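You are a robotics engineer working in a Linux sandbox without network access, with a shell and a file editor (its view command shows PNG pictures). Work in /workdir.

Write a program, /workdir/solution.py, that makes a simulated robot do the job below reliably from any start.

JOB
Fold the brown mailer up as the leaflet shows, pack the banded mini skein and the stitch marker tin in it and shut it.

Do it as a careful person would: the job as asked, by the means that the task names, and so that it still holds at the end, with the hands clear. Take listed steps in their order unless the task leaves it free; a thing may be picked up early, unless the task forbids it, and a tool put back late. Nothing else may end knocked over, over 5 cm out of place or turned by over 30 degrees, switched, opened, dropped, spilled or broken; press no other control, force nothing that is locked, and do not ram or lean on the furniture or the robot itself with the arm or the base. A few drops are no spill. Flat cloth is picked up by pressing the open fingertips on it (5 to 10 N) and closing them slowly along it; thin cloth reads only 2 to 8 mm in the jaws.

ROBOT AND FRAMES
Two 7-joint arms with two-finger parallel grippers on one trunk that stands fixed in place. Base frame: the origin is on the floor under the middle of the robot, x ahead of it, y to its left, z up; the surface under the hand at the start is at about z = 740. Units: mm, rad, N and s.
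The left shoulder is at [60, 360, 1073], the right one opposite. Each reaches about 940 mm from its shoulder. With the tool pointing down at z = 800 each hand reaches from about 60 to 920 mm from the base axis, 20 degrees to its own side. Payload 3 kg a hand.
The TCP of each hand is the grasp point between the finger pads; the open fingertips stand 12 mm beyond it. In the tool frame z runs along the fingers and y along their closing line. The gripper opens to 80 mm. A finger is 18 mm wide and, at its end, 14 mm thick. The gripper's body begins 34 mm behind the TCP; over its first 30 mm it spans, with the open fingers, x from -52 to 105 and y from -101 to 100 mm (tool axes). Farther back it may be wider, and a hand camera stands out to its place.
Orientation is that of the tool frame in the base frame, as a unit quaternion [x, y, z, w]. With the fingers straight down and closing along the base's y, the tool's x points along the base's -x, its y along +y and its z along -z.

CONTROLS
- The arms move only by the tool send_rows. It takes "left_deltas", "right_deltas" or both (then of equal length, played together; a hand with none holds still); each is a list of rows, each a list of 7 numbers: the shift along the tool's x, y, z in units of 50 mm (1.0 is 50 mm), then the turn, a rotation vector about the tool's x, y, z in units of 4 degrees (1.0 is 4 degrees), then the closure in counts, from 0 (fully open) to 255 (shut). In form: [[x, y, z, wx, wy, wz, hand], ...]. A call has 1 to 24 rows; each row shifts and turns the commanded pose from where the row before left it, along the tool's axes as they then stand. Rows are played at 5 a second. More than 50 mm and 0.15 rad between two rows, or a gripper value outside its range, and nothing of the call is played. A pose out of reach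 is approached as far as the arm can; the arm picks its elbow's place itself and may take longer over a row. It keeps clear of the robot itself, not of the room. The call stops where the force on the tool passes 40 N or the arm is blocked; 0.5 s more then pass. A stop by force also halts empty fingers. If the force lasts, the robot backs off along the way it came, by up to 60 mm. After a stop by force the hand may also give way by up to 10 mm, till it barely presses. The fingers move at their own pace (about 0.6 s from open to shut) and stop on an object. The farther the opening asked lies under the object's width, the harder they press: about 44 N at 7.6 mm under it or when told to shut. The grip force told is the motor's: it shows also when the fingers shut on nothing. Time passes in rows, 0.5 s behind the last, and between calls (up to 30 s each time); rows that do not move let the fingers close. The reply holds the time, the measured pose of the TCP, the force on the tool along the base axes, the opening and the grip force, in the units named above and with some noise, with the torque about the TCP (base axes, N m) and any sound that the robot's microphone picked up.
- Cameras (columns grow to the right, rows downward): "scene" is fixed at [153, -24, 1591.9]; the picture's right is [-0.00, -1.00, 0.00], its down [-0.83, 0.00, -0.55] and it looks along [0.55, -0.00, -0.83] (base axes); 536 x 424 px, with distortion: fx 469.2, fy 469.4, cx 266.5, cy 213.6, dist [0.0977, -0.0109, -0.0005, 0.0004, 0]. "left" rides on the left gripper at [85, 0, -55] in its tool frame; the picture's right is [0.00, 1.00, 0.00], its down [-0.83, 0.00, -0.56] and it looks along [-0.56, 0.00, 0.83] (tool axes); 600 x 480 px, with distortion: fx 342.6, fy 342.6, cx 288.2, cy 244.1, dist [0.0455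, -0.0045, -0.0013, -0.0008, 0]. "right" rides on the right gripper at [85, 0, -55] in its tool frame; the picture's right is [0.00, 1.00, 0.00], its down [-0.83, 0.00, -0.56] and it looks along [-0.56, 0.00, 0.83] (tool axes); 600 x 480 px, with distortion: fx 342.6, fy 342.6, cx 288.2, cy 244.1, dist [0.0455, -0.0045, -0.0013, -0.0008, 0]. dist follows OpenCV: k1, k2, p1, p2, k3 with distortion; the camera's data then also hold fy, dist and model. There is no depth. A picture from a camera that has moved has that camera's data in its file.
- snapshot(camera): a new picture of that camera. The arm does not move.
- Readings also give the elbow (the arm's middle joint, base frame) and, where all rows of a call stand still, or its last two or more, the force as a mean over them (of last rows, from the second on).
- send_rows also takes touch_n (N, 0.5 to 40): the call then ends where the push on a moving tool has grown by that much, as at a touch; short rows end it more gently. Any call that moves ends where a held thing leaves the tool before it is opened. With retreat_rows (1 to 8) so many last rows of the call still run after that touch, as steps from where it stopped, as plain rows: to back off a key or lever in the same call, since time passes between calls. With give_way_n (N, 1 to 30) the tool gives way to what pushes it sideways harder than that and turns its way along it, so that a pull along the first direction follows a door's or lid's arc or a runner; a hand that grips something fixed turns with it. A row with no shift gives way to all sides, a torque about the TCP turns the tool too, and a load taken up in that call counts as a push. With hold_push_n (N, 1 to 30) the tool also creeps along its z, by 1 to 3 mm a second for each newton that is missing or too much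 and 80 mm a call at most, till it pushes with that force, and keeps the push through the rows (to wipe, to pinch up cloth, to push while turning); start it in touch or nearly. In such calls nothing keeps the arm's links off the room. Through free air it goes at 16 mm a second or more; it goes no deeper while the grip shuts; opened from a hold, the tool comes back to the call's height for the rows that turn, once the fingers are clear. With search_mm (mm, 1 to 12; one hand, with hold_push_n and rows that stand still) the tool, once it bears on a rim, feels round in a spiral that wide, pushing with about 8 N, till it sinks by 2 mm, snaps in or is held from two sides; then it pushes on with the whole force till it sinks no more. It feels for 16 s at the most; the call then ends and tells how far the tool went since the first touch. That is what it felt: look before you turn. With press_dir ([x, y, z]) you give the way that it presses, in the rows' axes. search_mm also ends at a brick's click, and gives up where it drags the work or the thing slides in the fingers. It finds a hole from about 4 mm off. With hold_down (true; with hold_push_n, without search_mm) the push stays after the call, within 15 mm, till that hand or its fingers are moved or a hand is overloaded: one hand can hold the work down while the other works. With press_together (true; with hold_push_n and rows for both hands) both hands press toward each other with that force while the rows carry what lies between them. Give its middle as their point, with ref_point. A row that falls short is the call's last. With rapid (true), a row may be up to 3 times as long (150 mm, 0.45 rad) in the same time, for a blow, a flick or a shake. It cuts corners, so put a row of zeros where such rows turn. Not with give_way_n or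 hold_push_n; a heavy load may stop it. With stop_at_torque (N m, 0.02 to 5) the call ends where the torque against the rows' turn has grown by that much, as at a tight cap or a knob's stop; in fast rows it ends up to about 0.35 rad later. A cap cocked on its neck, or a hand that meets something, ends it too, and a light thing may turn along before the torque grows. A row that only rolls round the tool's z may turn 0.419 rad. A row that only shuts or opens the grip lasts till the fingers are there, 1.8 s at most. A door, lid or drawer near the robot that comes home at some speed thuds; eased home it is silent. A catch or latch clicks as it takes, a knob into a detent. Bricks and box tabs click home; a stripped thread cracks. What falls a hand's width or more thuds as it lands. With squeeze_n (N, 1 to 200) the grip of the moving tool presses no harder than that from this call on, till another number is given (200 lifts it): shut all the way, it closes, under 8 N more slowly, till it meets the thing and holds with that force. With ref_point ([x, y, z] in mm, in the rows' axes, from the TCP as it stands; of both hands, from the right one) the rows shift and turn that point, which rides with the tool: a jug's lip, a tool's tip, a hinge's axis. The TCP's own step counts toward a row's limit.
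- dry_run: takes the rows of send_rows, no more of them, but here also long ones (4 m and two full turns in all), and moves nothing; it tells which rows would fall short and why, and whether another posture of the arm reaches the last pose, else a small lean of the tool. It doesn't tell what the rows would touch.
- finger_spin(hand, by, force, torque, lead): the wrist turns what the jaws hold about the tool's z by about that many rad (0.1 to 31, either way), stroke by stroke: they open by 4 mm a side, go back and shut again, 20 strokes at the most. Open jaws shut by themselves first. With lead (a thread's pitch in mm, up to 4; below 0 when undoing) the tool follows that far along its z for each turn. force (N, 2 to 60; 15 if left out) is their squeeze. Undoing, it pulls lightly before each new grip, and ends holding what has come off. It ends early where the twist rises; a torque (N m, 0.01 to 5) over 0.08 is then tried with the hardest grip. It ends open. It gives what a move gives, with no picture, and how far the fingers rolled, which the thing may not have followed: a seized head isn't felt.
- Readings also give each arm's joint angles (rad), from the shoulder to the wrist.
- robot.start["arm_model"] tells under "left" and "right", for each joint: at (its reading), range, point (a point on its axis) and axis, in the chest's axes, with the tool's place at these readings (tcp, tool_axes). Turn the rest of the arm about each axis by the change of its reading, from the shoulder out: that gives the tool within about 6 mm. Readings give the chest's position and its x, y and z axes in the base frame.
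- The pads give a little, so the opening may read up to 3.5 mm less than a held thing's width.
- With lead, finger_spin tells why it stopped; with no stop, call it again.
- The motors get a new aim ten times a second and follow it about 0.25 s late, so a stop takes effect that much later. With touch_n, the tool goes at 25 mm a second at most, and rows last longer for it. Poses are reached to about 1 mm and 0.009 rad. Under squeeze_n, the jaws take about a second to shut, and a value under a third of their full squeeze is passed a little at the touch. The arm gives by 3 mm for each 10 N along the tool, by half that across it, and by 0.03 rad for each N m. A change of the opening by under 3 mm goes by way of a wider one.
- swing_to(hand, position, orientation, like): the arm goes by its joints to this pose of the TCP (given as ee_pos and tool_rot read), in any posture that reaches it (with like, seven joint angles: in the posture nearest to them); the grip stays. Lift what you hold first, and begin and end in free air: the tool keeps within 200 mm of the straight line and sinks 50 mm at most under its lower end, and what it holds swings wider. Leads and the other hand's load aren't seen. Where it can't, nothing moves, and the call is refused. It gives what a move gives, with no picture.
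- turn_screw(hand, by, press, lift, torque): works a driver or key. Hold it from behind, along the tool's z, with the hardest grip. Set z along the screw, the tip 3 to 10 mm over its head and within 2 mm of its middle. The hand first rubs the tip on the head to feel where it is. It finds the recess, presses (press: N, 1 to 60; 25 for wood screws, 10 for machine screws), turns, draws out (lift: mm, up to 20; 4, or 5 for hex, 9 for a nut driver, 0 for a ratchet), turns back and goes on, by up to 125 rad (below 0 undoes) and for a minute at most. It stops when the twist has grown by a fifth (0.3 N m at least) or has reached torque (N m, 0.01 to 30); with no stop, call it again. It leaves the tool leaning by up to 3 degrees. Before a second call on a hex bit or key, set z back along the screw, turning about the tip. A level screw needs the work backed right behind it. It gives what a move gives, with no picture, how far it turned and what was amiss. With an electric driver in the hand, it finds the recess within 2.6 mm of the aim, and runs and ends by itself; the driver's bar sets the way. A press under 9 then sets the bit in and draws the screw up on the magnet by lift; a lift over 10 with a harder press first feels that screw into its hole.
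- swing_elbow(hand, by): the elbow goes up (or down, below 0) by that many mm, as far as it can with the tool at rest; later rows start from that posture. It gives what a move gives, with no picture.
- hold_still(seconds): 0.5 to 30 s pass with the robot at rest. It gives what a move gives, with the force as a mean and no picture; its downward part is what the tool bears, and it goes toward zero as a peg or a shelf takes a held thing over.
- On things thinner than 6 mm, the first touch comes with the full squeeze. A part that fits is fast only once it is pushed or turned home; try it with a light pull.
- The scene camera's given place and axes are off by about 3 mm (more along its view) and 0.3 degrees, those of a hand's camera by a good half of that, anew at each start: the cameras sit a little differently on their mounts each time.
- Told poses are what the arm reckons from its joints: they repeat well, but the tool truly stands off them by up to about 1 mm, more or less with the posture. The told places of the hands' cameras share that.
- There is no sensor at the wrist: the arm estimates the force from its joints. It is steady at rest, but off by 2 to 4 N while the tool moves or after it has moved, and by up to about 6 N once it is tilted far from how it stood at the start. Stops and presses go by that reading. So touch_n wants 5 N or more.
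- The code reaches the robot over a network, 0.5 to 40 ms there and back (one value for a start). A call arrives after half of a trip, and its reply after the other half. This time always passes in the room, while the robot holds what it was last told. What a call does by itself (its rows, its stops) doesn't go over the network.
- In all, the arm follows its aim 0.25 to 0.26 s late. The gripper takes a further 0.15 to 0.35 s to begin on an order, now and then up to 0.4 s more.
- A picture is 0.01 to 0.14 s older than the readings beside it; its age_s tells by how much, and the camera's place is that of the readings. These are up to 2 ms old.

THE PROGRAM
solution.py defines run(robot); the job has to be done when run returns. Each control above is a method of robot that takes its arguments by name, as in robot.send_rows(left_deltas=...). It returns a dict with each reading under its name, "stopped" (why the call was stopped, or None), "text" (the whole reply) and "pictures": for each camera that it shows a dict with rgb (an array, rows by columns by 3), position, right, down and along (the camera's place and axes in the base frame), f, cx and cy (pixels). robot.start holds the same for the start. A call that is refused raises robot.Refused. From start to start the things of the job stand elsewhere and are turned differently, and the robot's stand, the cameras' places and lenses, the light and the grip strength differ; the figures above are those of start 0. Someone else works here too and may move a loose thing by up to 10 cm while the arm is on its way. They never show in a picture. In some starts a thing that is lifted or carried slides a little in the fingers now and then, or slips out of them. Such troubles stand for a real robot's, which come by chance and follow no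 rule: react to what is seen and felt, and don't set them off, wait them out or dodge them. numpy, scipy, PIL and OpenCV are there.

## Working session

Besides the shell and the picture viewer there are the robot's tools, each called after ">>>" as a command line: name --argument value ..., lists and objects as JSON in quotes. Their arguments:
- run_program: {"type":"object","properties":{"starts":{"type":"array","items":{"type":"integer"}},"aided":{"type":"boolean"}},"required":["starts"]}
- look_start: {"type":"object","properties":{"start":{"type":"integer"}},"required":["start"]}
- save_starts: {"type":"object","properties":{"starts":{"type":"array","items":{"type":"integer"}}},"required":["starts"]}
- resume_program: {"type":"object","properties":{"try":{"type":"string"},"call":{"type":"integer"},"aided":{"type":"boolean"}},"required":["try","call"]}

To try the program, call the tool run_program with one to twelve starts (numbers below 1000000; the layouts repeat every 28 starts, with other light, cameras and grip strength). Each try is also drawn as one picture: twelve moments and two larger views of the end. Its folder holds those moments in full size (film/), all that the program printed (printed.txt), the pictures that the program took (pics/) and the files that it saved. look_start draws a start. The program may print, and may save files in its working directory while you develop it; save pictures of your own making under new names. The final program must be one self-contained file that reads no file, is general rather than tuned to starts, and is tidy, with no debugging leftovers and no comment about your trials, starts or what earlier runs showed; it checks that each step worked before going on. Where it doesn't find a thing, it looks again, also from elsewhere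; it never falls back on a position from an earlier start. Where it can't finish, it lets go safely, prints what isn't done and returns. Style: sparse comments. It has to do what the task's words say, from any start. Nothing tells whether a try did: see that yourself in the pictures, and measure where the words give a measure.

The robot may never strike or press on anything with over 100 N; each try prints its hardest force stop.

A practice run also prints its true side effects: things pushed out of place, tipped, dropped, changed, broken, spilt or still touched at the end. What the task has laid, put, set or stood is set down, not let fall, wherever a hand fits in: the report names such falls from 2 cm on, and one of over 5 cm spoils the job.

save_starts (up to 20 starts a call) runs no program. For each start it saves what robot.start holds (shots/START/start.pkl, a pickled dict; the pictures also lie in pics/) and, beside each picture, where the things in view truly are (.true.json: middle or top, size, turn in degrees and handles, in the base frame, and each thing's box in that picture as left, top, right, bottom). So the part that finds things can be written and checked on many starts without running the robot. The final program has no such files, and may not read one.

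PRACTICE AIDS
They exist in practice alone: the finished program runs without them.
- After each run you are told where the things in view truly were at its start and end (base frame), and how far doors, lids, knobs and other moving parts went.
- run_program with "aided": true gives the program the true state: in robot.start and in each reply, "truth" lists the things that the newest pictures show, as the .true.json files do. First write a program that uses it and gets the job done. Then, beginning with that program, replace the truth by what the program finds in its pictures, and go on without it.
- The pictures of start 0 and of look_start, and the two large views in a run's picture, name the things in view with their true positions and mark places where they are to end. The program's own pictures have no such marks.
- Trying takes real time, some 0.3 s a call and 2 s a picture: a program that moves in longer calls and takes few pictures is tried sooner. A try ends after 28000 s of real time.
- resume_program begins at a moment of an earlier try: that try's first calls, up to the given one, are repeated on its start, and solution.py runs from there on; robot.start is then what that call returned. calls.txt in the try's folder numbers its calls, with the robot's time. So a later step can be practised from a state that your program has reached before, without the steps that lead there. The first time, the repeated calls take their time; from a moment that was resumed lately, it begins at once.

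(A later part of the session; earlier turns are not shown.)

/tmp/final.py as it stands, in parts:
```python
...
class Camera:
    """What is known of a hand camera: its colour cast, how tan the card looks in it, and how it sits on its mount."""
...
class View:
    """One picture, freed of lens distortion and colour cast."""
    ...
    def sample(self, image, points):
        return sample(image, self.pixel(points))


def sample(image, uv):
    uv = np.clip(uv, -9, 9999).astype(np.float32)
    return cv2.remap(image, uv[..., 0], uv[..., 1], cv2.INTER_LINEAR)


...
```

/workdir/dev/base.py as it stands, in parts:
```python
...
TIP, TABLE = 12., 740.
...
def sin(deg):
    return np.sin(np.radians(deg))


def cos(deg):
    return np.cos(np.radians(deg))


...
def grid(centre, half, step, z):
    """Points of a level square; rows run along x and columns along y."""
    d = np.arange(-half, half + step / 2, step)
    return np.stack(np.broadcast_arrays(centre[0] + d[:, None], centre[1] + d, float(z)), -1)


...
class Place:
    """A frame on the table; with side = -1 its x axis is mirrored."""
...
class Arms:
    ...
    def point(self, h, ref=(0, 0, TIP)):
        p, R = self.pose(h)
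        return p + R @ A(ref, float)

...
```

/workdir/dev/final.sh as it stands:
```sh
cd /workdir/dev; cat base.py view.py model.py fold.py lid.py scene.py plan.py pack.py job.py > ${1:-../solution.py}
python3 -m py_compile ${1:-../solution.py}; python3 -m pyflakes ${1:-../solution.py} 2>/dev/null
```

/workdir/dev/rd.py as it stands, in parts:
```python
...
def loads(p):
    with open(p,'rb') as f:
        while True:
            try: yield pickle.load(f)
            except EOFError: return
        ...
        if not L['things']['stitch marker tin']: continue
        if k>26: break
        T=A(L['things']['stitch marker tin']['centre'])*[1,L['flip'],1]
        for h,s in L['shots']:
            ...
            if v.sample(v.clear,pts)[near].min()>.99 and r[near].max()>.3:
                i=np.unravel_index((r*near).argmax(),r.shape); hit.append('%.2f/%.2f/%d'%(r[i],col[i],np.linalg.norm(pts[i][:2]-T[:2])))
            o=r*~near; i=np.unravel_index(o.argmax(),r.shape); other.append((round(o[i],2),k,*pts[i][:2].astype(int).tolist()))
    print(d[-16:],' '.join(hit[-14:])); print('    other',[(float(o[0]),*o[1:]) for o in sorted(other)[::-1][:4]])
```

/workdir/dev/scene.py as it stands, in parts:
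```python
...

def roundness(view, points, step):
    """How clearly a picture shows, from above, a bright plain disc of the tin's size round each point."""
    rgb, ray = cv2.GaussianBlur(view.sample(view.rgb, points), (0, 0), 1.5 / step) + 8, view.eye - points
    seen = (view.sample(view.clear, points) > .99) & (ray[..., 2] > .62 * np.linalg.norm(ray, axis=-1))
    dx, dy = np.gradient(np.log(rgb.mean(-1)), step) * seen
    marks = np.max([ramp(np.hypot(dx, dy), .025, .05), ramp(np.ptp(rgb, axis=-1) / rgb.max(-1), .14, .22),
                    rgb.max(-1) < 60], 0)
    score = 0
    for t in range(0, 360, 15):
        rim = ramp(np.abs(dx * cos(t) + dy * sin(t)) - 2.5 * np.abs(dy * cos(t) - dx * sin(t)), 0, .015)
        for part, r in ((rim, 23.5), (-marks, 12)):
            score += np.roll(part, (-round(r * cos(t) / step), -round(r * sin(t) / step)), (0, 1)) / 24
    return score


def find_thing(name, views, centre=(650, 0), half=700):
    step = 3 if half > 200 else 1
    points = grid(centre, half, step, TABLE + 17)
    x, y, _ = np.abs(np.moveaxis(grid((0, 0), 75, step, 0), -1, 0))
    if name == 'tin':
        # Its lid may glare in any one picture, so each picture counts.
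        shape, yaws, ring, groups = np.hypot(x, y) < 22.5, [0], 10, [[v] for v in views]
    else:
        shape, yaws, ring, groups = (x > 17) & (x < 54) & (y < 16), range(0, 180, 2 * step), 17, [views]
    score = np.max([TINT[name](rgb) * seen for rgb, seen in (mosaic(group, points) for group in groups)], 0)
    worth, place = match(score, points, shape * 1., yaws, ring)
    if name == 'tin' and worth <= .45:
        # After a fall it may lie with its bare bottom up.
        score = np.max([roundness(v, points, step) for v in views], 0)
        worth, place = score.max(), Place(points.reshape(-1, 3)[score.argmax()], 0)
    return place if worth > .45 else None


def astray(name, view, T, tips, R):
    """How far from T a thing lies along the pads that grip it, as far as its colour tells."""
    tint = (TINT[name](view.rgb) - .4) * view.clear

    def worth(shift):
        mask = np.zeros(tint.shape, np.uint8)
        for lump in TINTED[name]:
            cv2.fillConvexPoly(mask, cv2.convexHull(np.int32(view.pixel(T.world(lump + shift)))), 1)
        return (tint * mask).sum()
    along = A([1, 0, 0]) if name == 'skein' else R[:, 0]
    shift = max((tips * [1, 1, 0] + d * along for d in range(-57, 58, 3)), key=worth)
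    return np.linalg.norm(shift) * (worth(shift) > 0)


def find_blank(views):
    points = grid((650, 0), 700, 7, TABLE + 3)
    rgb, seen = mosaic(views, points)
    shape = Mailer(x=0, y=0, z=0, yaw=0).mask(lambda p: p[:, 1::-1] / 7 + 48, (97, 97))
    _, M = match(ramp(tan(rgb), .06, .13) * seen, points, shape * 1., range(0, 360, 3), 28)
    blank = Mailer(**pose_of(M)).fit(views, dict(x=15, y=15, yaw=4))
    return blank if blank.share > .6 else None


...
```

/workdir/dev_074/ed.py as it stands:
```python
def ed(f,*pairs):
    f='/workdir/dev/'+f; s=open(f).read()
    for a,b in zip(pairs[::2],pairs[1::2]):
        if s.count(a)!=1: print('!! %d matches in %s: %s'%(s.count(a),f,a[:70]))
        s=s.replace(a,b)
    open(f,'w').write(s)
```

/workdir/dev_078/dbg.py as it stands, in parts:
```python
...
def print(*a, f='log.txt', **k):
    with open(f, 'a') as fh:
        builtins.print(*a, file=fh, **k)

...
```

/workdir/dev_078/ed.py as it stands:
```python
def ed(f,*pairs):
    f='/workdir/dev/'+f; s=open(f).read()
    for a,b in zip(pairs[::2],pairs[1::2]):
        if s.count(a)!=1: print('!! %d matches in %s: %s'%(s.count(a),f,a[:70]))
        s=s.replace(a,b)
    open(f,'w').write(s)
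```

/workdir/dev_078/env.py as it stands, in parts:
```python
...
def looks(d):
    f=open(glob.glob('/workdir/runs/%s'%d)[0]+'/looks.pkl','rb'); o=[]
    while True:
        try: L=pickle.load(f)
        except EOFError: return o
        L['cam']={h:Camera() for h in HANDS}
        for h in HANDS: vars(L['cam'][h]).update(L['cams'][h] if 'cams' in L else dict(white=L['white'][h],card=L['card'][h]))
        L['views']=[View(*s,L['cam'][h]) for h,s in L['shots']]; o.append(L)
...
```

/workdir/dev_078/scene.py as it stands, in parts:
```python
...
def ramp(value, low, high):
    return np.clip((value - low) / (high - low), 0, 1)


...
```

>>> resume_program --try "094_start52056" --call 308 --aided true

```text
start 52056: the program ran to its end; ended at 822 s after 176 calls; force stops 2, the hardest at 40 N; side effects: banded mini skein was let fall 3 cm into its place; picture: runs/095_start52056/film.png
truly, at the start (base frame, mm): brown mailer middle [440.0, 86.0, 741.0], turned -94.0 degrees; banded mini skein middle [376.0, 385.0, 752.0], turned -9.0 degrees; brown mailer inside top [444.0, 86.0, 743.0], turned -94.0 degrees; stitch marker tin middle [503.0, -252.0, 749.0], turned 150.0 degrees; brown mailer left inner wall middle [454.0, 286.0, 741.0], turned to 0.0 degrees (shut 90.0, open 0.0); brown mailer left wall top middle [451.0, 250.0, 741.0], turned to 0.0 degrees (shut 90.0, open 0.0); brown mailer left outer wall middle [449.0, 213.0, 741.0], turned to -0.0 degrees (shut 90.0, open 0.0); brown mailer left back ear middle [534.0, 194.0, 741.0], turned to 0.0 degrees (shut 90.0, open 0.0); brown mailer left front ear middle [362.0, 206.0, 741.0], turned to -0.0 degrees (shut 90.0, open 0.0); brown mailer right back ear middle [518.0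, -33.0, 741.0], turned to 0.0 degrees (shut 90.0, open 0.0); brown mailer right lid wing middle [606.0, -32.0, 741.0], turned to 0.0 degrees (shut 90.0, open 0.0); brown mailer left lid wing middle [620.0, 181.0, 741.0], turned to 0.0 degrees (shut 90.0, open 0.0); brown mailer right wall top middle [429.0, -77.0, 741.0], turned to 0.0 degrees (shut 90.0, open 0.0); brown mailer right inner wall middle [427.0, -113.0, 741.0], turned to 0.0 degrees (shut 90.0, open 0.0); brown mailer right outer wall middle [431.0, -40.0, 741.0], turned to -0.0 degrees (shut 90.0, open 0.0); brown mailer back wall middle [528.0, 80.0, 741.0], turned to -0.0 degrees (shut 90.0, open 0.0)
truly, at the end (base frame, mm): brown mailer middle [502.0, 112.0, 741.0], turned -82.0 degrees; banded mini skein middle [523.0, 117.0, 755.0]; brown mailer inside top [506.0, 112.0, 743.0], turned -82.0 degrees; stitch marker tin middle [517.0, -45.0, 749.0], turned -68.0 degrees; brown mailer right lid wing middle [581.0, 15.0, 860.0], turned to 1.4 degrees (shut 90.0, open 0.0); brown mailer left lid wing middle [552.0, 226.0, 860.0], turned to 0.1 degrees (shut 90.0, open 0.0); brown mailer tuck flap middle [569.0, 121.0, 942.0], turned to 15.2 degrees (shut 90.0, open 0.0); brown mailer right wall top middle [514.0, 22.0, 809.0], turned to 90.2 degrees (shut 90.0, open 0.0); brown mailer left wall top middle [489.0, 201.0, 809.0], turned to 89.0 degrees (shut 90.0, open 0.0); brown mailer right front ear middle [484.0, 18.0, 774.0], turned to 89.5 degrees (shut 90.0, open 0.0); brown mailer left front ear middle [459.0, 196.0, 774.0], turned to 89.5 degrees (shut 90.0, open 0.0); brown mailer right outer wall middle [515.0, 19.0, 775.0], turned to 89.6 degrees (shut 90.0, open 0.0); brown mailer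 left outer wall middle [489.0, 204.0, 775.0], turned to 89.6 degrees (shut 90.0, open 0.0); brown mailer left inner wall middle [490.0, 197.0, 776.0], turned to 90.4 degrees (shut 90.0, open 0.0); brown mailer right inner wall middle [514.0, 26.0, 776.0], turned to 89.1 degrees (shut 90.0, open 0.0); brown mailer lid middle [567.0, 121.0, 860.0], turned to -2.7 degrees (shut 90.0, open 0.0)
truly, parts that move: brown mailer left inner wall turns from 90 (shut) to 0 (open) degrees: 0 at the start, 0 to 129.7 on the way, 90.4 at the end; brown mailer left wall top turns from 90 (shut) to 0 (open) degrees: 0 at the start, -4.1 to 90.3 on the way, 89 at the end; brown mailer left outer wall turns from 90 (shut) to 0 (open) degrees: -0 at the start, -0 to 90.5 on the way, 89.6 at the end; brown mailer left back ear turns from 90 (shut) to 0 (open) degrees: 0 at the start, -0.5 to 143.3 on the way, 89.4 at the end; brown mailer left front ear turns from 90 (shut) to 0 (open) degrees: -0 at the start, -42.7 to 155.9 on the way, 89.5 at the end; brown mailer right back ear turns from 90 (shut) to 0 (open) degrees: 0 at the start, -0.5 to 141.3 on the way, 89.4 at the end; brown mailer right lid wing turns from 90 (shut) to 0 (open) degrees: 0 at the start, 0 to 4.3 on the way, 1.4 at the end; brown mailer left lid wing turns from 90 (shut) to 0 (open) degrees: 0 at the start, 0 to 0.1 on the way, 0.1 at the end
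Hitch: the tin is no longer there
Hitch: the tin is no longer there
Hitch: the tin is no longer there
Hitch: the tin is no longer there
Hitch: the tin is no longer there
Hitch: the tin is no longer there
Not done: packing the tin and all that follows it (it failed six times).
```

```bash
cd /workdir; grep -v -E "DRIFT|let_go" runs/095_start52056/log.txt | cut -c1-150 | head -28; cd dev; python3 - <<'P'
import sys; sys.argv=['']
exec(open('rd.py').read())
from PIL import Image
im=Image.new('RGB',(1200,480)); n=0
for k,L in enumerate(loads('../runs/095_start52056/looks.pkl')):
    if len(L['shots'])==1:
        h,s=L['shots'][0]; c=Camera(); vars(c).update(L['cams'][h]); v=View(*s,c); P=grid((517,45),150,1,757)
        r=roundness(v,P,1); print(k,r.max(),P.reshape(-1,3)[r.argmax()],r[145:156,145:156].max(),v.eye)
        n+=1
        if n==2:
            im.paste(Image.fromarray(np.uint8(v.rgb)),(0,0)); im.paste(Image.fromarray(np.uint8(v.sample(v.rgb,grid((517,45),60,.25,757)))),(600,0))
im.save('/tmp/m.png')
P
```

```text
1 595s stand l(-187 -67 270.7)w80.0 r(188 -69 270.3)w79.7 lid=-3 tuck=15 lfe=90 rfe=90 lo=90 lt=89 li=90 ro=90 rt=90 ri=89 |M 502 112 741 y-82 t0|S 52
LOOK  -0.3 0.6 0.1 
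STEP 8 packing the tin after call 5
6 601s stand l(-561 -121 290.0)w80.0 F=88 B=86 rbe=89  
8 605s take r(355 96 65.0)w79.7  
Hitch: the tin is no longer there
17 617s stand l(-187 -67 269.2)w80.0 r(188 -69 269.2)w79.7  
LOOK  -0.3 0.5 0.1 
22 623s overview l(-191 217 379.9)w80.0 r(305 147 380.2)w79.7 lbe=89  
25 626s overview l(-298 -51 380.3)w80.0 r(267 -130 380.1)w79.7  
28 630s stand l(-188 -67 270.1)w80.0 r(188 -68 270.0)w79.7  
LOOK  -0.3 0.4 0.1 
33 637s stand l(-562 -121 289.5)w80.0  
35 641s take r(162 -11 60.4)w79.7  
Hitch: the tin is no longer there
44 653s stand l(-187 -67 270.3)w80.0 r(188 -69 269.9)w79.7  
LOOK  -0.2 0.7 0.1 
50 660s overview l(-190 216 379.5)w80.0 r(305 147 379.5)w79.7  
53 663s overview l(-298 -51 380.1)w80.0 r(266 -130 379.9)w79.7  
56 668s stand l(-187 -68 270.1)w80.0 r(188 -69 270.5)w79.7  
LOOK  0.0 0.5 0.1 
61 674s stand l(-561 -121 289.8)w80.0  
63 678s take r(157 -7 59.8)w79.7  
Hitch: the tin is no longer there
72 690s stand l(-188 -68 269.6)w80.0 r(188 -69 270.3)w79.7  
LOOK  -0.2 0.7 0.1 
77 696s overview l(-190 216 380.2)w80.0 r(305 147 380.4)w79.7  
80 699s overview l(-298 -51 380.1)w80.0 r(267 -131 380.6)w79.7  
1 0.1619322383855114 [600. 177. 757.] -1.0000000298023224 [601.82271968 300.34875377 874.04349727]
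5 0.3161516931268944 [518.  58. 757.] 0.2672237155488523 [513.37070721 136.16368649 869.74560837]
9 0.3903483733665702 [458.  61. 757.] 0.3566987134998443 [473.02172785 118.53704055 869.35040631]
13 0.2661908244446654 [606.  58. 757.] 0.24016672218043153 [513.27104669 135.86528069 869.54433803]
17 0.3859446409268367 [547.  38. 757.] 0.347943713234477 [472.61537635 118.74330045 868.74211408]
21 0.3001407374199161 [564.  56. 757.] 0.2650439511883002 [513.56535175 136.66680043 869.04168658]
```

View /tmp/m.png

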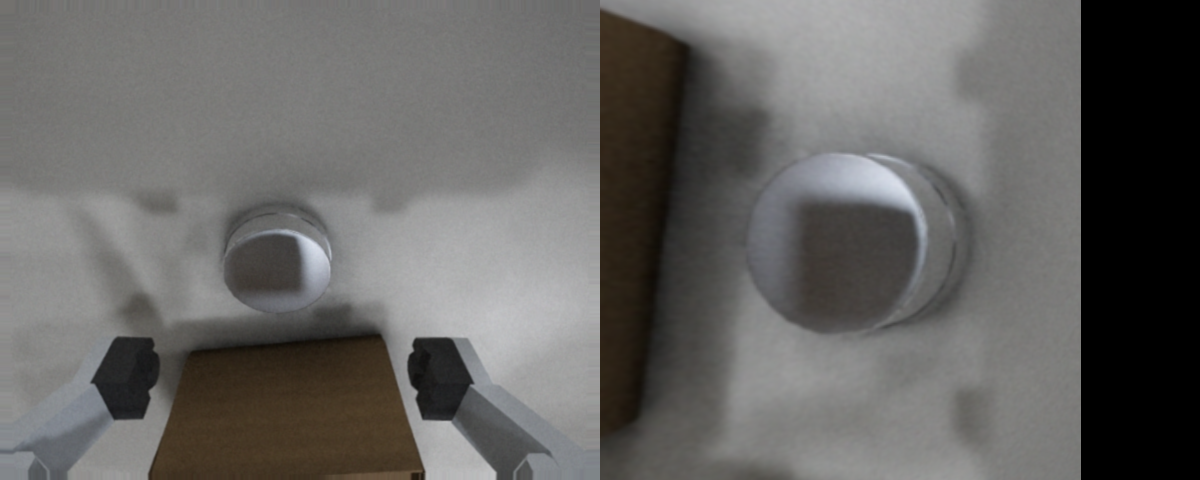

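```bash
cd /workdir/dev; python3 - <<'P'
s=open('scene.py').read()
a=s.index('def roundness'); b=s.index('def find_thing')
s=s[:a]+'''def roundness(view, points, step):
    """How much of the rim of a bright, colourless disc of the tin's size a picture shows round each point."""
    rgb, ray = cv2.GaussianBlur(view.sample(view.rgb, points), (0, 0), .8 / step) + 8, view.eye - points
    seen = (view.sample(view.clear, points) > .99) & (ray[..., 2] > .62 * np.linalg.norm(ray, axis=-1))
    dx, dy = np.gradient(np.log(rgb.mean(-1)), step) * seen
    other = np.maximum(ramp(np.ptp(rgb, axis=-1) / rgb.max(-1), .2, .3), rgb.max(-1) < 55)
    score = -cv2.blur(other, (int(30 / step),) * 2)
    for t in range(0, 360, 15):
        c, s = float(cos(t)), float(sin(t))
        rim = ramp(np.abs(dx * c + dy * s) - 3 * np.abs(dy * c - dx * s), .004, .02)
        score += np.roll(rim, (-round(22.8 * c / step), -round(22.8 * s / step)), (0, 1)) / 24
    return score


'''+s[b:]
s=s.replace('''        score = np.max([roundness(v, points, step) for v in views], 0)
''','''        points = grid(centre, half, step / 2, TABLE + 17)
        score = np.max([roundness(v, points, step / 2) for v in views], 0)
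''')
open('scene.py','w').write(s)
s=open('rd.py').read().replace('700,3,','700,1.5,').replace('pts,3)','pts,1.5)').replace("'%.2f/%.2f/%d'%(r[i],col[i],","'%.2f/%d'%(r[i],").replace('if k>26: break','if k>26: break\n        if k%3 and "52056" not in d: continue')
open('rd.py','w').write(s)
P
time (python3 rd.py ../runs/095_* ../runs/078_start[1-3]* > /tmp/a.txt & python3 rd.py ../runs/078_start[5-9]* > /tmp/b.txt; wait; cat /tmp/a.txt /tmp/b.txt)
```

```text
s/095_start52056 0.72/1 0.67/1 0.66/1 0.66/1 0.65/1 0.71/0 0.56/1 0.71/3 0.66/1 0.78/1 0.78/1 0.73/1 0.68/1 0.76/0
    other [(0.5799999833106995, 11, 589, -562), (0.5600000023841858, 19, 589, -560), (0.5600000023841858, 7, 589, -563), (0.5600000023841858, 3, 589, -560)]
/078_start126056 
    other [(0.6700000166893005, 0, 1067, 297), (0.5099999904632568, 24, 526, -119), (0.5, 24, 532, -110), (0.38999998569488525, 0, 896, -436)]
/078_start236851 
    other [(0.6499999761581421, 0, 1033, 186), (0.5299999713897705, 21, 535, -167), (0.4399999976158142, 0, 404, 381), (0.4000000059604645, 21, 535, -154)]
/078_start334073 
    other [(0.6899999976158142, 0, 1037, 185), (0.5199999809265137, 24, 524, -160), (0.4000000059604645, 0, 406, 381), (0.4000000059604645, 0, 362, 42)]
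s/078_start54698 
    other [(0.5699999928474426, 0, 746, 509), (0.5600000023841858, 0, 734, 512), (0.44999998807907104, 21, 545, -115), (0.4099999964237213, 21, 545, -103)]
/078_start781797 
    other [(0.5299999713897705, 0, 641, 507), (0.4699999988079071, 0, 632, 513), (0.4300000071525574, 0, 305, -289), (0.3799999952316284, 24, 526, -109)]
/078_start794722 
    other [(0.5799999833106995, 0, 592, 459), (0.5400000214576721, 24, 527, -161), (0.47999998927116394, 0, 581, 462), (0.4399999976158142, 24, 526, -151)]
s/078_start80672 
    other [(0.6600000262260437, 0, 592, 561), (0.6299999952316284, 0, 592, -562), (0.5799999833106995, 0, 584, 563), (0.49000000953674316, 24, 524, -98)]
s/078_start86850 
    other [(0.5799999833106995, 0, 641, 509), (0.4399999976158142, 0, 631, 512), (0.4399999976158142, 0, 305, -283), (0.4300000071525574, 21, 524, -122)]
real	1m5.366s
user	1m49.661s
sys	0m8.042s
```

```bash
cd /workdir/dev; python3 - <<'P'
from ed import ed
ed('scene.py','''    other = np.maximum(ramp(np.ptp(rgb, axis=-1) / rgb.max(-1), .2, .3), rgb.max(-1) < 55)
    score = -cv2.blur(other, (int(30 / step),) * 2)
''','''    other = np.maximum(ramp(np.ptp(rgb, axis=-1) / rgb.max(-1), .2, .3), rgb.max(-1) < 55)
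    score = -3 * cv2.blur(other, (int(34 / step),) * 2)
''')
P
sed -i 's/(float(o\[0\]),/(round(float(o[0]),2),/' rd.py
(python3 rd.py ../runs/095_* ../runs/078_start[1-3]* > /tmp/a.txt & python3 rd.py ../runs/078_start[5-9]* > /tmp/b.txt; wait; cat /tmp/a.txt /tmp/b.txt)
python3 - <<'P'
import sys; sys.argv=['']
exec(open('/workdir/dev/rd.py').read())
src=open('/workdir/dev/scene.py').read(); a=src.index('def astray'); b=src.index('def find_blank')
exec(src[a:b].replace("return np.linalg.norm(shift) * (worth(shift) > 0)","return round(np.linalg.norm(shift)), round(worth(shift))"))
out={'tin':[],'skein':[]}
for f in sorted(glob.glob('/workdir/runs/0[89]*/astray.pkl')):
    for name,s,cam,o,yaw,g in loads(f):
        c=Camera(); vars(c).update(cam); out[name].append(astray(name,View(*s,c,.4),Place(o,yaw),*g))
for k,v in out.items(): print(k,len(v),sorted(v,key=lambda t:t[1])[:8],sorted(v)[-5:])
P
```

```text
s/095_start52056 0.72/1 0.67/1 0.66/1 0.66/1 0.65/1 0.71/0 0.56/1 0.71/3 0.66/1 0.78/1 0.78/1 0.73/1 0.68/1 0.76/0
    other [(0.41, 19, 623, -79), (0.41, 15, 850, -154), (0.4, 19, 848, -154), (0.4, 17, 547, 36)]
/078_start126056 
    other [(0.49, 0, 1067, 297), (0.39, 0, 896, -436), (0.37, 12, 254, -176), (0.37, 0, 383, 548)]
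/078_start236851 
    other [(0.44, 0, 404, 381), (0.37, 0, 1033, 186), (0.35, 0, 370, 30), (0.34, 0, 842, -437)]
/078_start334073 
    other [(0.48, 0, 1037, 185), (0.4, 0, 362, 42), (0.39, 0, 1028, -256), (0.39, 0, 406, 381)]
s/078_start54698 
    other [(0.44, 0, 314, 209), (0.35, 0, 1073, 155), (0.35, 0, 314, -278), (0.32, 24, 374, -217)]
/078_start781797 
    other [(0.43, 0, 305, -289), (0.38, 0, 428, 456), (0.36, 0, 913, 30), (0.35, 0, 992, -257)]
/078_start794722 
    other [(0.44, 24, 527, -164), (0.38, 0, 886, -122), (0.37, 12, 266, -61), (0.34, 15, 266, -61)]
s/078_start80672 
    other [(0.46, 0, 592, 561), (0.39, 9, 238, -325), (0.39, 0, 866, 48), (0.36, 6, 236, -323)]
s/078_start86850 
    other [(0.44, 0, 305, -283), (0.42, 0, 1133, -289), (0.33, 0, 428, 458), (0.32, 18, 721, -314)]
tin 51 [(57, 0), (0, 382), (3, 430), (0, 581), (3, 586), (0, 645), (0, 683), (3, 736)] [(3, 912), (3, 948), (3, 949), (3, 963), (57, 0)]
skein 42 [(0, 266), (3, 269), (0, 277), (3, 281), (3, 287), (0, 293), (6, 294), (0, 294)] [(3, 2136), (3, 2185), (6, 294), (6, 2092), (6, 2116)]
```

```bash
cd /workdir; ls; ls dev; wc -l dev/{base,view,model,fold,lid,scene,plan,pack,job}.py; cat dev/mk.sh dev/final.sh
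```

```text
__pycache__
dev
dev_070
dev_074
dev_078
pics
runs
shots
solution.py
start0
t0.py
t1.py
ast.py_
base.py
clr.py
dbg.py
e1.py
e2.py
e3.py
e4.py
e5.py
e6.py
e_side.py
ed.py
ed1.py
ed2.py
env.py
env2.py
env3.py
feas.pkl
feasA.pkl
feasB.pkl
fin.py
final.sh
final_v1.py
fold.py
geo.py
job.py
joints.py
k1.py
k2.py
k3.py
k4.py
k5.py
kin.py
lay.py
leaf.pkl
leaf.py
lf2.py
lf3.py
lg.sh
lid.py
lidlog.sh
log.sh
logs.sh
lt.py
maps.py
mk.sh
model.py
mont.py
pack.py
pk.py
pk10.py
pk11.py
pk2.py
pk3.py
pk4.py
pk5.py
pk6.py
pk7.py
pk8.py
pk9.py
plan.py
rd.py
scene.py
sk.py
sk2.py
sk3.py
sk4.py
sv.py
t1.py
t2.py
t3.py
t4.py
t5.py
t_plan.py
t_rec.py
t_tab.py
tab.py
tk.py
unused.py
view.py
vis0.py
  296 dev/base.py
   92 dev/view.py
  178 dev/model.py
  243 dev/fold.py
  119 dev/lid.py
  150 dev/scene.py
  108 dev/plan.py
   96 dev/pack.py
  363 dev/job.py
 1645 total
cd /workdir/dev; cat base.py dbg.py view.py model.py fold.py lid.py scene.py plan.py pack.py job.py e5.py > ../solution.py
python3 - "$@" <<'P' >> ../solution.py
import sys,zlib,base64
a=sys.argv[1:]+['']*4
print('STATE = %r'%(base64.b64encode(zlib.compress(open('/workdir/runs/%s/state%s.pkl'%(a[0],a[1]),'rb').read())) if a[0] else None))
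print('LAST =',a[2] or 99); print('REDO =',a[3] or 0)
P
python3 -m py_compile ../solution.py; python3 -m pyflakes ../solution.py 2>/dev/null | grep -v redefinition
cd /workdir/dev; cat base.py view.py model.py fold.py lid.py scene.py plan.py pack.py job.py > ${1:-../solution.py}
python3 -m py_compile ${1:-../solution.py}; python3 -m pyflakes ${1:-../solution.py} 2>/dev/null
```

```bash
cd /workdir; cat dev/scene.py
```

```text
# Finding things on the table

TINT = {'skein': lambda rgb: ramp(purple(rgb), .05, .15), 'tin': lambda rgb: ramp(teal(rgb), .03, .12)}
TINTED = {'skein': [corners((17 * end, 52 * end), (-14, 14), (-14, 5)) for end in (-1, 1)],
          'tin': [A([(23 * cos(t), 23 * sin(t), 0) for t in range(0, 360, 30)])]}


def match(score, points, shape, yaws, ring):
    """The best place for a shape in a map, and its worth: the mean score within it less that round it."""
    step = points[1, 0, 0] - points[0, 0, 0]
    around = (cv2.distanceTransform(np.uint8(shape == 0), cv2.DIST_L2, 3) * step <= ring) & (shape == 0)
    stencil, n, best = np.float32(shape / shape.sum() - around / around.sum()), len(shape), (-9, None)
    for yaw in yaws:
        turned = cv2.warpAffine(stencil, cv2.getRotationMatrix2D((n // 2, n // 2), float(yaw), 1), (n, n))
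        _, worth, _, (j, i) = cv2.minMaxLoc(cv2.filter2D(np.float32(score), -1, turned, borderType=cv2.BORDER_CONSTANT))
        if worth > best[0]:
            best = worth, Place(points[i, j], yaw)
    return best


def roundness(view, points, step):
    """How much of the rim of a bright, colourless disc of the tin's size a picture shows round each point."""
    rgb, ray = cv2.GaussianBlur(view.sample(view.rgb, points), (0, 0), .8 / step) + 8, view.eye - points
    seen = (view.sample(view.clear, points) > .99) & (ray[..., 2] > .62 * np.linalg.norm(ray, axis=-1))
    dx, dy = np.gradient(np.log(rgb.mean(-1)), step) * seen
    other = np.maximum(ramp(np.ptp(rgb, axis=-1) / rgb.max(-1), .2, .3), rgb.max(-1) < 55)
    score = -3 * cv2.blur(other, (int(34 / step),) * 2)
    for t in range(0, 360, 15):
        c, s = float(cos(t)), float(sin(t))
        rim = ramp(np.abs(dx * c + dy * s) - 3 * np.abs(dy * c - dx * s), .004, .02)
        score += np.roll(rim, (-round(22.8 * c / step), -round(22.8 * s / step)), (0, 1)) / 24
    return score


def find_thing(name, views, centre=(650, 0), half=700):
    step = 3 if half > 200 else 1
    points = grid(centre, half, step, TABLE + 17)
    x, y, _ = np.abs(np.moveaxis(grid((0, 0), 75, step, 0), -1, 0))
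    if name == 'tin':
        # Its lid may glare in any one picture, so each picture counts.
        shape, yaws, ring, groups = np.hypot(x, y) < 22.5, [0], 10, [[v] for v in views]
    else:
        shape, yaws, ring, groups = (x > 17) & (x < 54) & (y < 16), range(0, 180, 2 * step), 17, [views]
    score = np.max([TINT[name](rgb) * seen for rgb, seen in (mosaic(group, points) for group in groups)], 0)
    worth, place = match(score, points, shape * 1., yaws, ring)
    if name == 'tin' and worth <= .45:
        # After a fall it may lie with its bare bottom up.
        points = grid(centre, half, step / 2, TABLE + 17)
        score = np.max([roundness(v, points, step / 2) for v in views], 0)
        worth, place = score.max(), Place(points.reshape(-1, 3)[score.argmax()], 0)
    return place if worth > .45 else None


def astray(name, view, T, tips, R):
    """How far from T a thing lies along the pads that grip it, as far as its colour tells."""
    tint = (TINT[name](view.rgb) - .4) * view.clear

    def worth(shift):
        mask = np.zeros(tint.shape, np.uint8)
        for lump in TINTED[name]:
            cv2.fillConvexPoly(mask, cv2.convexHull(np.int32(view.pixel(T.world(lump + shift)))), 1)
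        return (tint * mask).sum()
    along = A([1, 0, 0]) if name == 'skein' else R[:, 0]
    shift = max((tips * [1, 1, 0] + d * along for d in range(-57, 58, 3)), key=worth)
    return np.linalg.norm(shift) * (worth(shift) > 0)


def find_blank(views):
    points = grid((650, 0), 700, 7, TABLE + 3)
    rgb, seen = mosaic(views, points)
    shape = Mailer(x=0, y=0, z=0, yaw=0).mask(lambda p: p[:, 1::-1] / 7 + 48, (97, 97))
    _, M = match(ramp(tan(rgb), .06, .13) * seen, points, shape * 1., range(0, 360, 3), 28)
    blank = Mailer(**pose_of(M)).fit(views, dict(x=15, y=15, yaw=4))
    return blank if blank.share > .6 else None


def patches(mask):
    """The measures of the connected patch that each pixel lies in; not a number outside all patches."""
    solid = cv2.morphologyEx(np.uint8(mask), cv2.MORPH_OPEN, np.ones((5, 5), np.uint8))
    _, patch, stats, _ = cv2.connectedComponentsWithStats(solid)
    return np.where(patch[..., None] > 0, stats[patch], np.nan)


class Table:
    """What a look from above tells of the table's edges and of the things to be left alone."""

    def __init__(self, views, blank, things):
        self.points = grid((650, 0), 800, 4, TABLE)
        xy = self.points[..., :2]
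        rgb, seen = mosaic(views, self.points)
        colour = np.ptp(rgb, axis=-1) / (rgb.max(-1) + 8) * seen
        bare = seen & (colour < .13) & (rgb.min(-1) > 55)
        own = self.spread(blank.mask(self.pixel, seen.shape)) < 10
        for name, T in things.items():
            x, y, _ = np.abs(np.moveaxis(T.local(self.points), -1, 0))
            own |= np.hypot(np.maximum(x - 40 * (name == 'skein'), 0), y) < 45
        top = bare & (patches(bare | own)[..., cv2.CC_STAT_AREA] > 3000)
        self.edges = self.find_edges(top, seen & ~bare & ~own & (purple(rgb) < .02), blank.place().world(PIVOT)[:2])
        other = np.uint8(((colour > .2) | (tan(rgb) > .05)) & seen & ~own & (self.margin(xy) > 12))
        other = cv2.morphologyEx(other, cv2.MORPH_OPEN, np.ones((4, 4), np.uint8))
        self.leaflet = self.find_leaflet(views, ~own & (self.margin(xy) > 0))
        self.distance = np.float32(self.spread(other) - self.spread(1 - other))
        self.bare = np.float32(self.spread(cv2.medianBlur(np.uint8(~bare & ~own), 5)))

    @staticmethod
    def spread(mask):
        return 4 * np.minimum(cv2.distanceTransform(np.uint8(mask == 0), cv2.DIST_L2, 5), 999)

    def pixel(self, points):
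        return (points[..., :2] - self.points[0, 0, :2])[..., ::-1] / 4

    def find_edges(self, top, brown, inside):
        """The longest straight border between table top and floor, and those at right angles to it."""
        floor = patches(brown)[..., cv2.CC_STAT_TOP] < self.pixel(inside)[1]
        slope = np.stack(np.gradient(cv2.GaussianBlur(np.float32(floor) - top, (0, 0), 2)), -1)
        border = top & (self.spread(floor) < 7) & (np.linalg.norm(slope, axis=-1) > .2)
        at = self.points[border][:, :2] - inside
        outward = slope[border] / np.linalg.norm(slope[border], axis=1, keepdims=True)

        def line(angle):
            normal = A([cos(angle), sin(angle)])
            counts, _ = np.histogram((at @ normal)[outward @ normal > .95], np.arange(60, 600, 2))
            votes = np.convolve(counts, np.ones(3), 'same')
            return votes.max(), angle, normal, inside @ normal + 63 + 2 * votes.argmax()
        main = max(map(line, np.arange(0, 360, .5)), key=lambda l: l[0])
        return [l[2:] for l in map(line, main[1] + A([0, 90, 270])) if l[0] > 15]

    def find_leaflet(self, views, where):
        """The middle of the leaflet's foot, found by its lowest row of drawings; y points behind it."""
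        points = self.points + 42 * UP
        rgb, seen = mosaic(views, points)
        x, y, _ = np.abs(np.moveaxis(grid((0, 0), 220, 4, 0), -1, 0))
        drawings = np.hypot(np.minimum(x, np.abs(x - 134)) / 54, y / 36) < 1
        worth, row = match(ramp(tan(rgb), .03, .09) * seen * where, points, drawings * 1., range(-180, 0, 2), 22)
        return Place(row.world([0, -28, -42]), row.yaw) if worth > .3 else None

    def margin(self, points):
        """How far points lie within the table's edges."""
        return np.min([offset - points[..., :2] @ normal for normal, offset in self.edges + [(A([-1, 0]), -180)]], 0)

    def room(self, points):
        """How far points are from the leaflet, which leans back, and from the other things, which are low."""
        level = sample(self.distance, self.pixel(points).reshape(len(points), -1, 2)).reshape(points.shape[:-1])
        room = level + .7 * (points[..., 2] - TABLE)
        if self.leaflet:
            x, y, z = np.moveaxis(self.leaflet.local(points), -1, 0)
            room = np.minimum(room, np.max([np.abs(x) - 210, z * sin(30) - y * cos(30), z - 265, y - 193], 0))
        return room
```

```bash
cd /workdir; cat dev/pack.py
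```

```text
# Choosing how to take the skein and the tin

WIDTH = {'skein': 35, 'tin': 48}
BODY = {'skein': corners((-38, 0, 38), (0,), (-17,)), 'tin': A([(0, 0, -17.)])}
HAND = np.vstack([corners((-20, 20), np.linspace(-102, 102, 7), (-34, -118)),
                  corners((-45, 45), (-45, 45), (-120, -200)), [(-52, 0, -44), (98, 0, -48), (114, 0, -68)]])
FOREARM = A([(0, 0, -55)] + [(105 * cos(t), 105 * sin(t), -35) for t in range(0, 360, 45)])
OPEN_BOX = [((0, 0, 0), (110, 70, 85)), ((0, 75, 110), (165, 50, 65)), ((0, 75, 150), (110, 50, 105))]


def arm_points(h, pose):
    """Points of the fingertips (the first eight), the hand and the forearm."""
    p, R, gap = pose
    fingers = corners((-9, 9), (-gap / 2 - 17, -gap / 2 - 3, gap / 2 + 3, gap / 2 + 17), (TIP,))
    elbow = (wrist(h, pose) + SHOULDER[h]) / 2 + UP * .4 * np.sqrt(over(720 ** 2, stretch(h, pose) ** 2))
    return np.vstack([p + np.vstack([fingers, HAND]) @ R.T] + [q + FOREARM for q in np.linspace(wrist(h, pose), elbow, 7)])


def grips(name, h, packing):
    """Ways to take a thing, as fingertips, rotation and opening in its own frame, each with a cost."""
    if name == 'tin':
        return [(0, A([0, 0, -8. if packing else -12]), down(heading), 62) for heading in range(0, 360, 15)]
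    by_an_end = itertools.product((34,), (0, 15, 25, 35), (0, -10, 10), (0, -20, 20, -35, 35))
    holds = [(36, 22, 0, 0)] if packing else [(0, 0, 0, 0), *by_an_end]
    cameras, out = (180,) if packing and h == 'right' else (0, 180), []
    for (off, lean, roll, skew), end, camera in itertools.product(holds, (0, 180), cameras):
        if lean < 25 or not camera:
            gap = 49 + .5 * abs(skew)
            tips = [-off, 0, -14 + 9 * sin(lean) + (gap / 2 + 9) * abs(sin(roll))]
            R = rot('z', end + skew) @ rot('x', roll) @ rot('y', -lean) @ down(camera)
            out.append((.1 * off + .1 * lean + 2 * abs(roll) + .3 * abs(skew), rot('z', end) @ tips, R, gap))
    return out


class Chooser:
    """Chooses how to take the skein or the tin, and where to put it by."""

    def __init__(self, plan, things, used_grips, box):
        self.plan, self.table, self.things, self.used_grips, self.box = plan, plan.table, things, used_grips, box

    def awkward(self, name, h, pose, box=None):
        points, reach, roll = arm_points(h, pose), stretch(h, pose), abs(twist(h, pose))
        far = max(reach, stretch(h, (pose[0] + UP * (290 if box else 0), pose[1])))
        near = 270 + 100 * over(pose[1][:, 2] @ unit((pose[0] - SHOULDER[h]) * [1, 1, 0]), 0)
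        cost = (.02 * abs(reach - 480) + .3 * over(far, 690) + 10 * over(far, 712) + over(near, reach)
                + .02 * roll + 3 * over(roll, 140)
                + 2 * over(8, self.table.room(points)).max() + .1 * over(SIDE[h] * pose[0][1], 0))
        low = points[points[:, 2] < TABLE + 48] * [1, 1, 0] + UP * TABLE
        cost += 3 * over(20, self.table.room(low)).max()
        cost += 15 * sum(np.linalg.norm(p - pose[0]) < 25 and np.trace(R.T @ pose[1]) > 2.75 for p, R, _ in self.used_grips)
        for other, T in self.things.items():
            if other != name:
                apart = np.linalg.norm(points[:8, None, :2] - T.world(BODY[other])[:, :2], axis=2)
                cost += 3 * over(WIDTH[other] / 2 + 10, apart).max()
        if box:
            local = box.local(points)
            for middle, half in OPEN_BOX:
                cost += 3 * over((A(half) - np.abs(local - middle)).min(1), 0).max()
        return cost

    def picks(self, name, T, packing=False):
        box = self.box or packing and self.plan.work
        return sorted(((cost + self.awkward(name, h, T.at(*grip), box), h, grip)
                       for h in HANDS for cost, *grip in grips(name, h, packing)), key=lambda c: c[0])

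    def clearance(self, name, places):
        """How well the thing would lie out of the way, and on the table, at these places."""
        t, points = self.table, A([T.world(BODY[name]) for T in places])
        gaps = [sample(self.plan.free, t.pixel(points)), t.room(points) + 10, t.margin(points) - 10,
                sample(t.bare, t.pixel(points)) + 10]
        gaps += [np.linalg.norm(points - p, axis=2) - 45
                 for other, T in self.things.items() if other != name for p in T.world(BODY[other])]
        return A(gaps).min(2) - WIDTH[name] / 2

    def badly_placed(self, name):
        T = self.things[name]
        return self.clearance(name, [T])[0, 0] < 10 or self.picks(name, T, True)[0][0] > 30

    def parking(self, name):
        T, (_, h, grip) = self.things[name], self.picks(name, self.things[name])[0]
        spots = grid((550, 50), 560, 16, T.o[2]).reshape(-1, 3)
        reach = np.linalg.norm((spots - SHOULDER[h])[:, :2], axis=1)
        spots = spots[(self.table.margin(spots) > 30) & (np.abs(reach - 540) < 280)]
        places = [Place(p, yaw) for p in spots for yaw in T.yaw + np.arange(0, 360, 45 if name == 'skein' else 90)]
        gaps = self.clearance(name, places)
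        costs = (4 * over(20, gaps.min(0)) + .2 * over(50, gaps).sum(0)
                 + [.05 * np.linalg.norm(P.o - T.o) + .03 * abs(wrap(P.yaw - T.yaw)) for P in places])
        best = np.inf, None
        for i in np.argsort(costs):
            cost = costs[i] + (self.awkward(name, h, places[i].at(*grip), self.box) if costs[i] < best[0] else 0)
            if cost < best[0]:
                later = over(self.picks(name, places[i], True)[0][0], 15)
                best = min(best, (cost + later, places[i]), key=lambda c: c[0])
        return h, grip, best[1]
```

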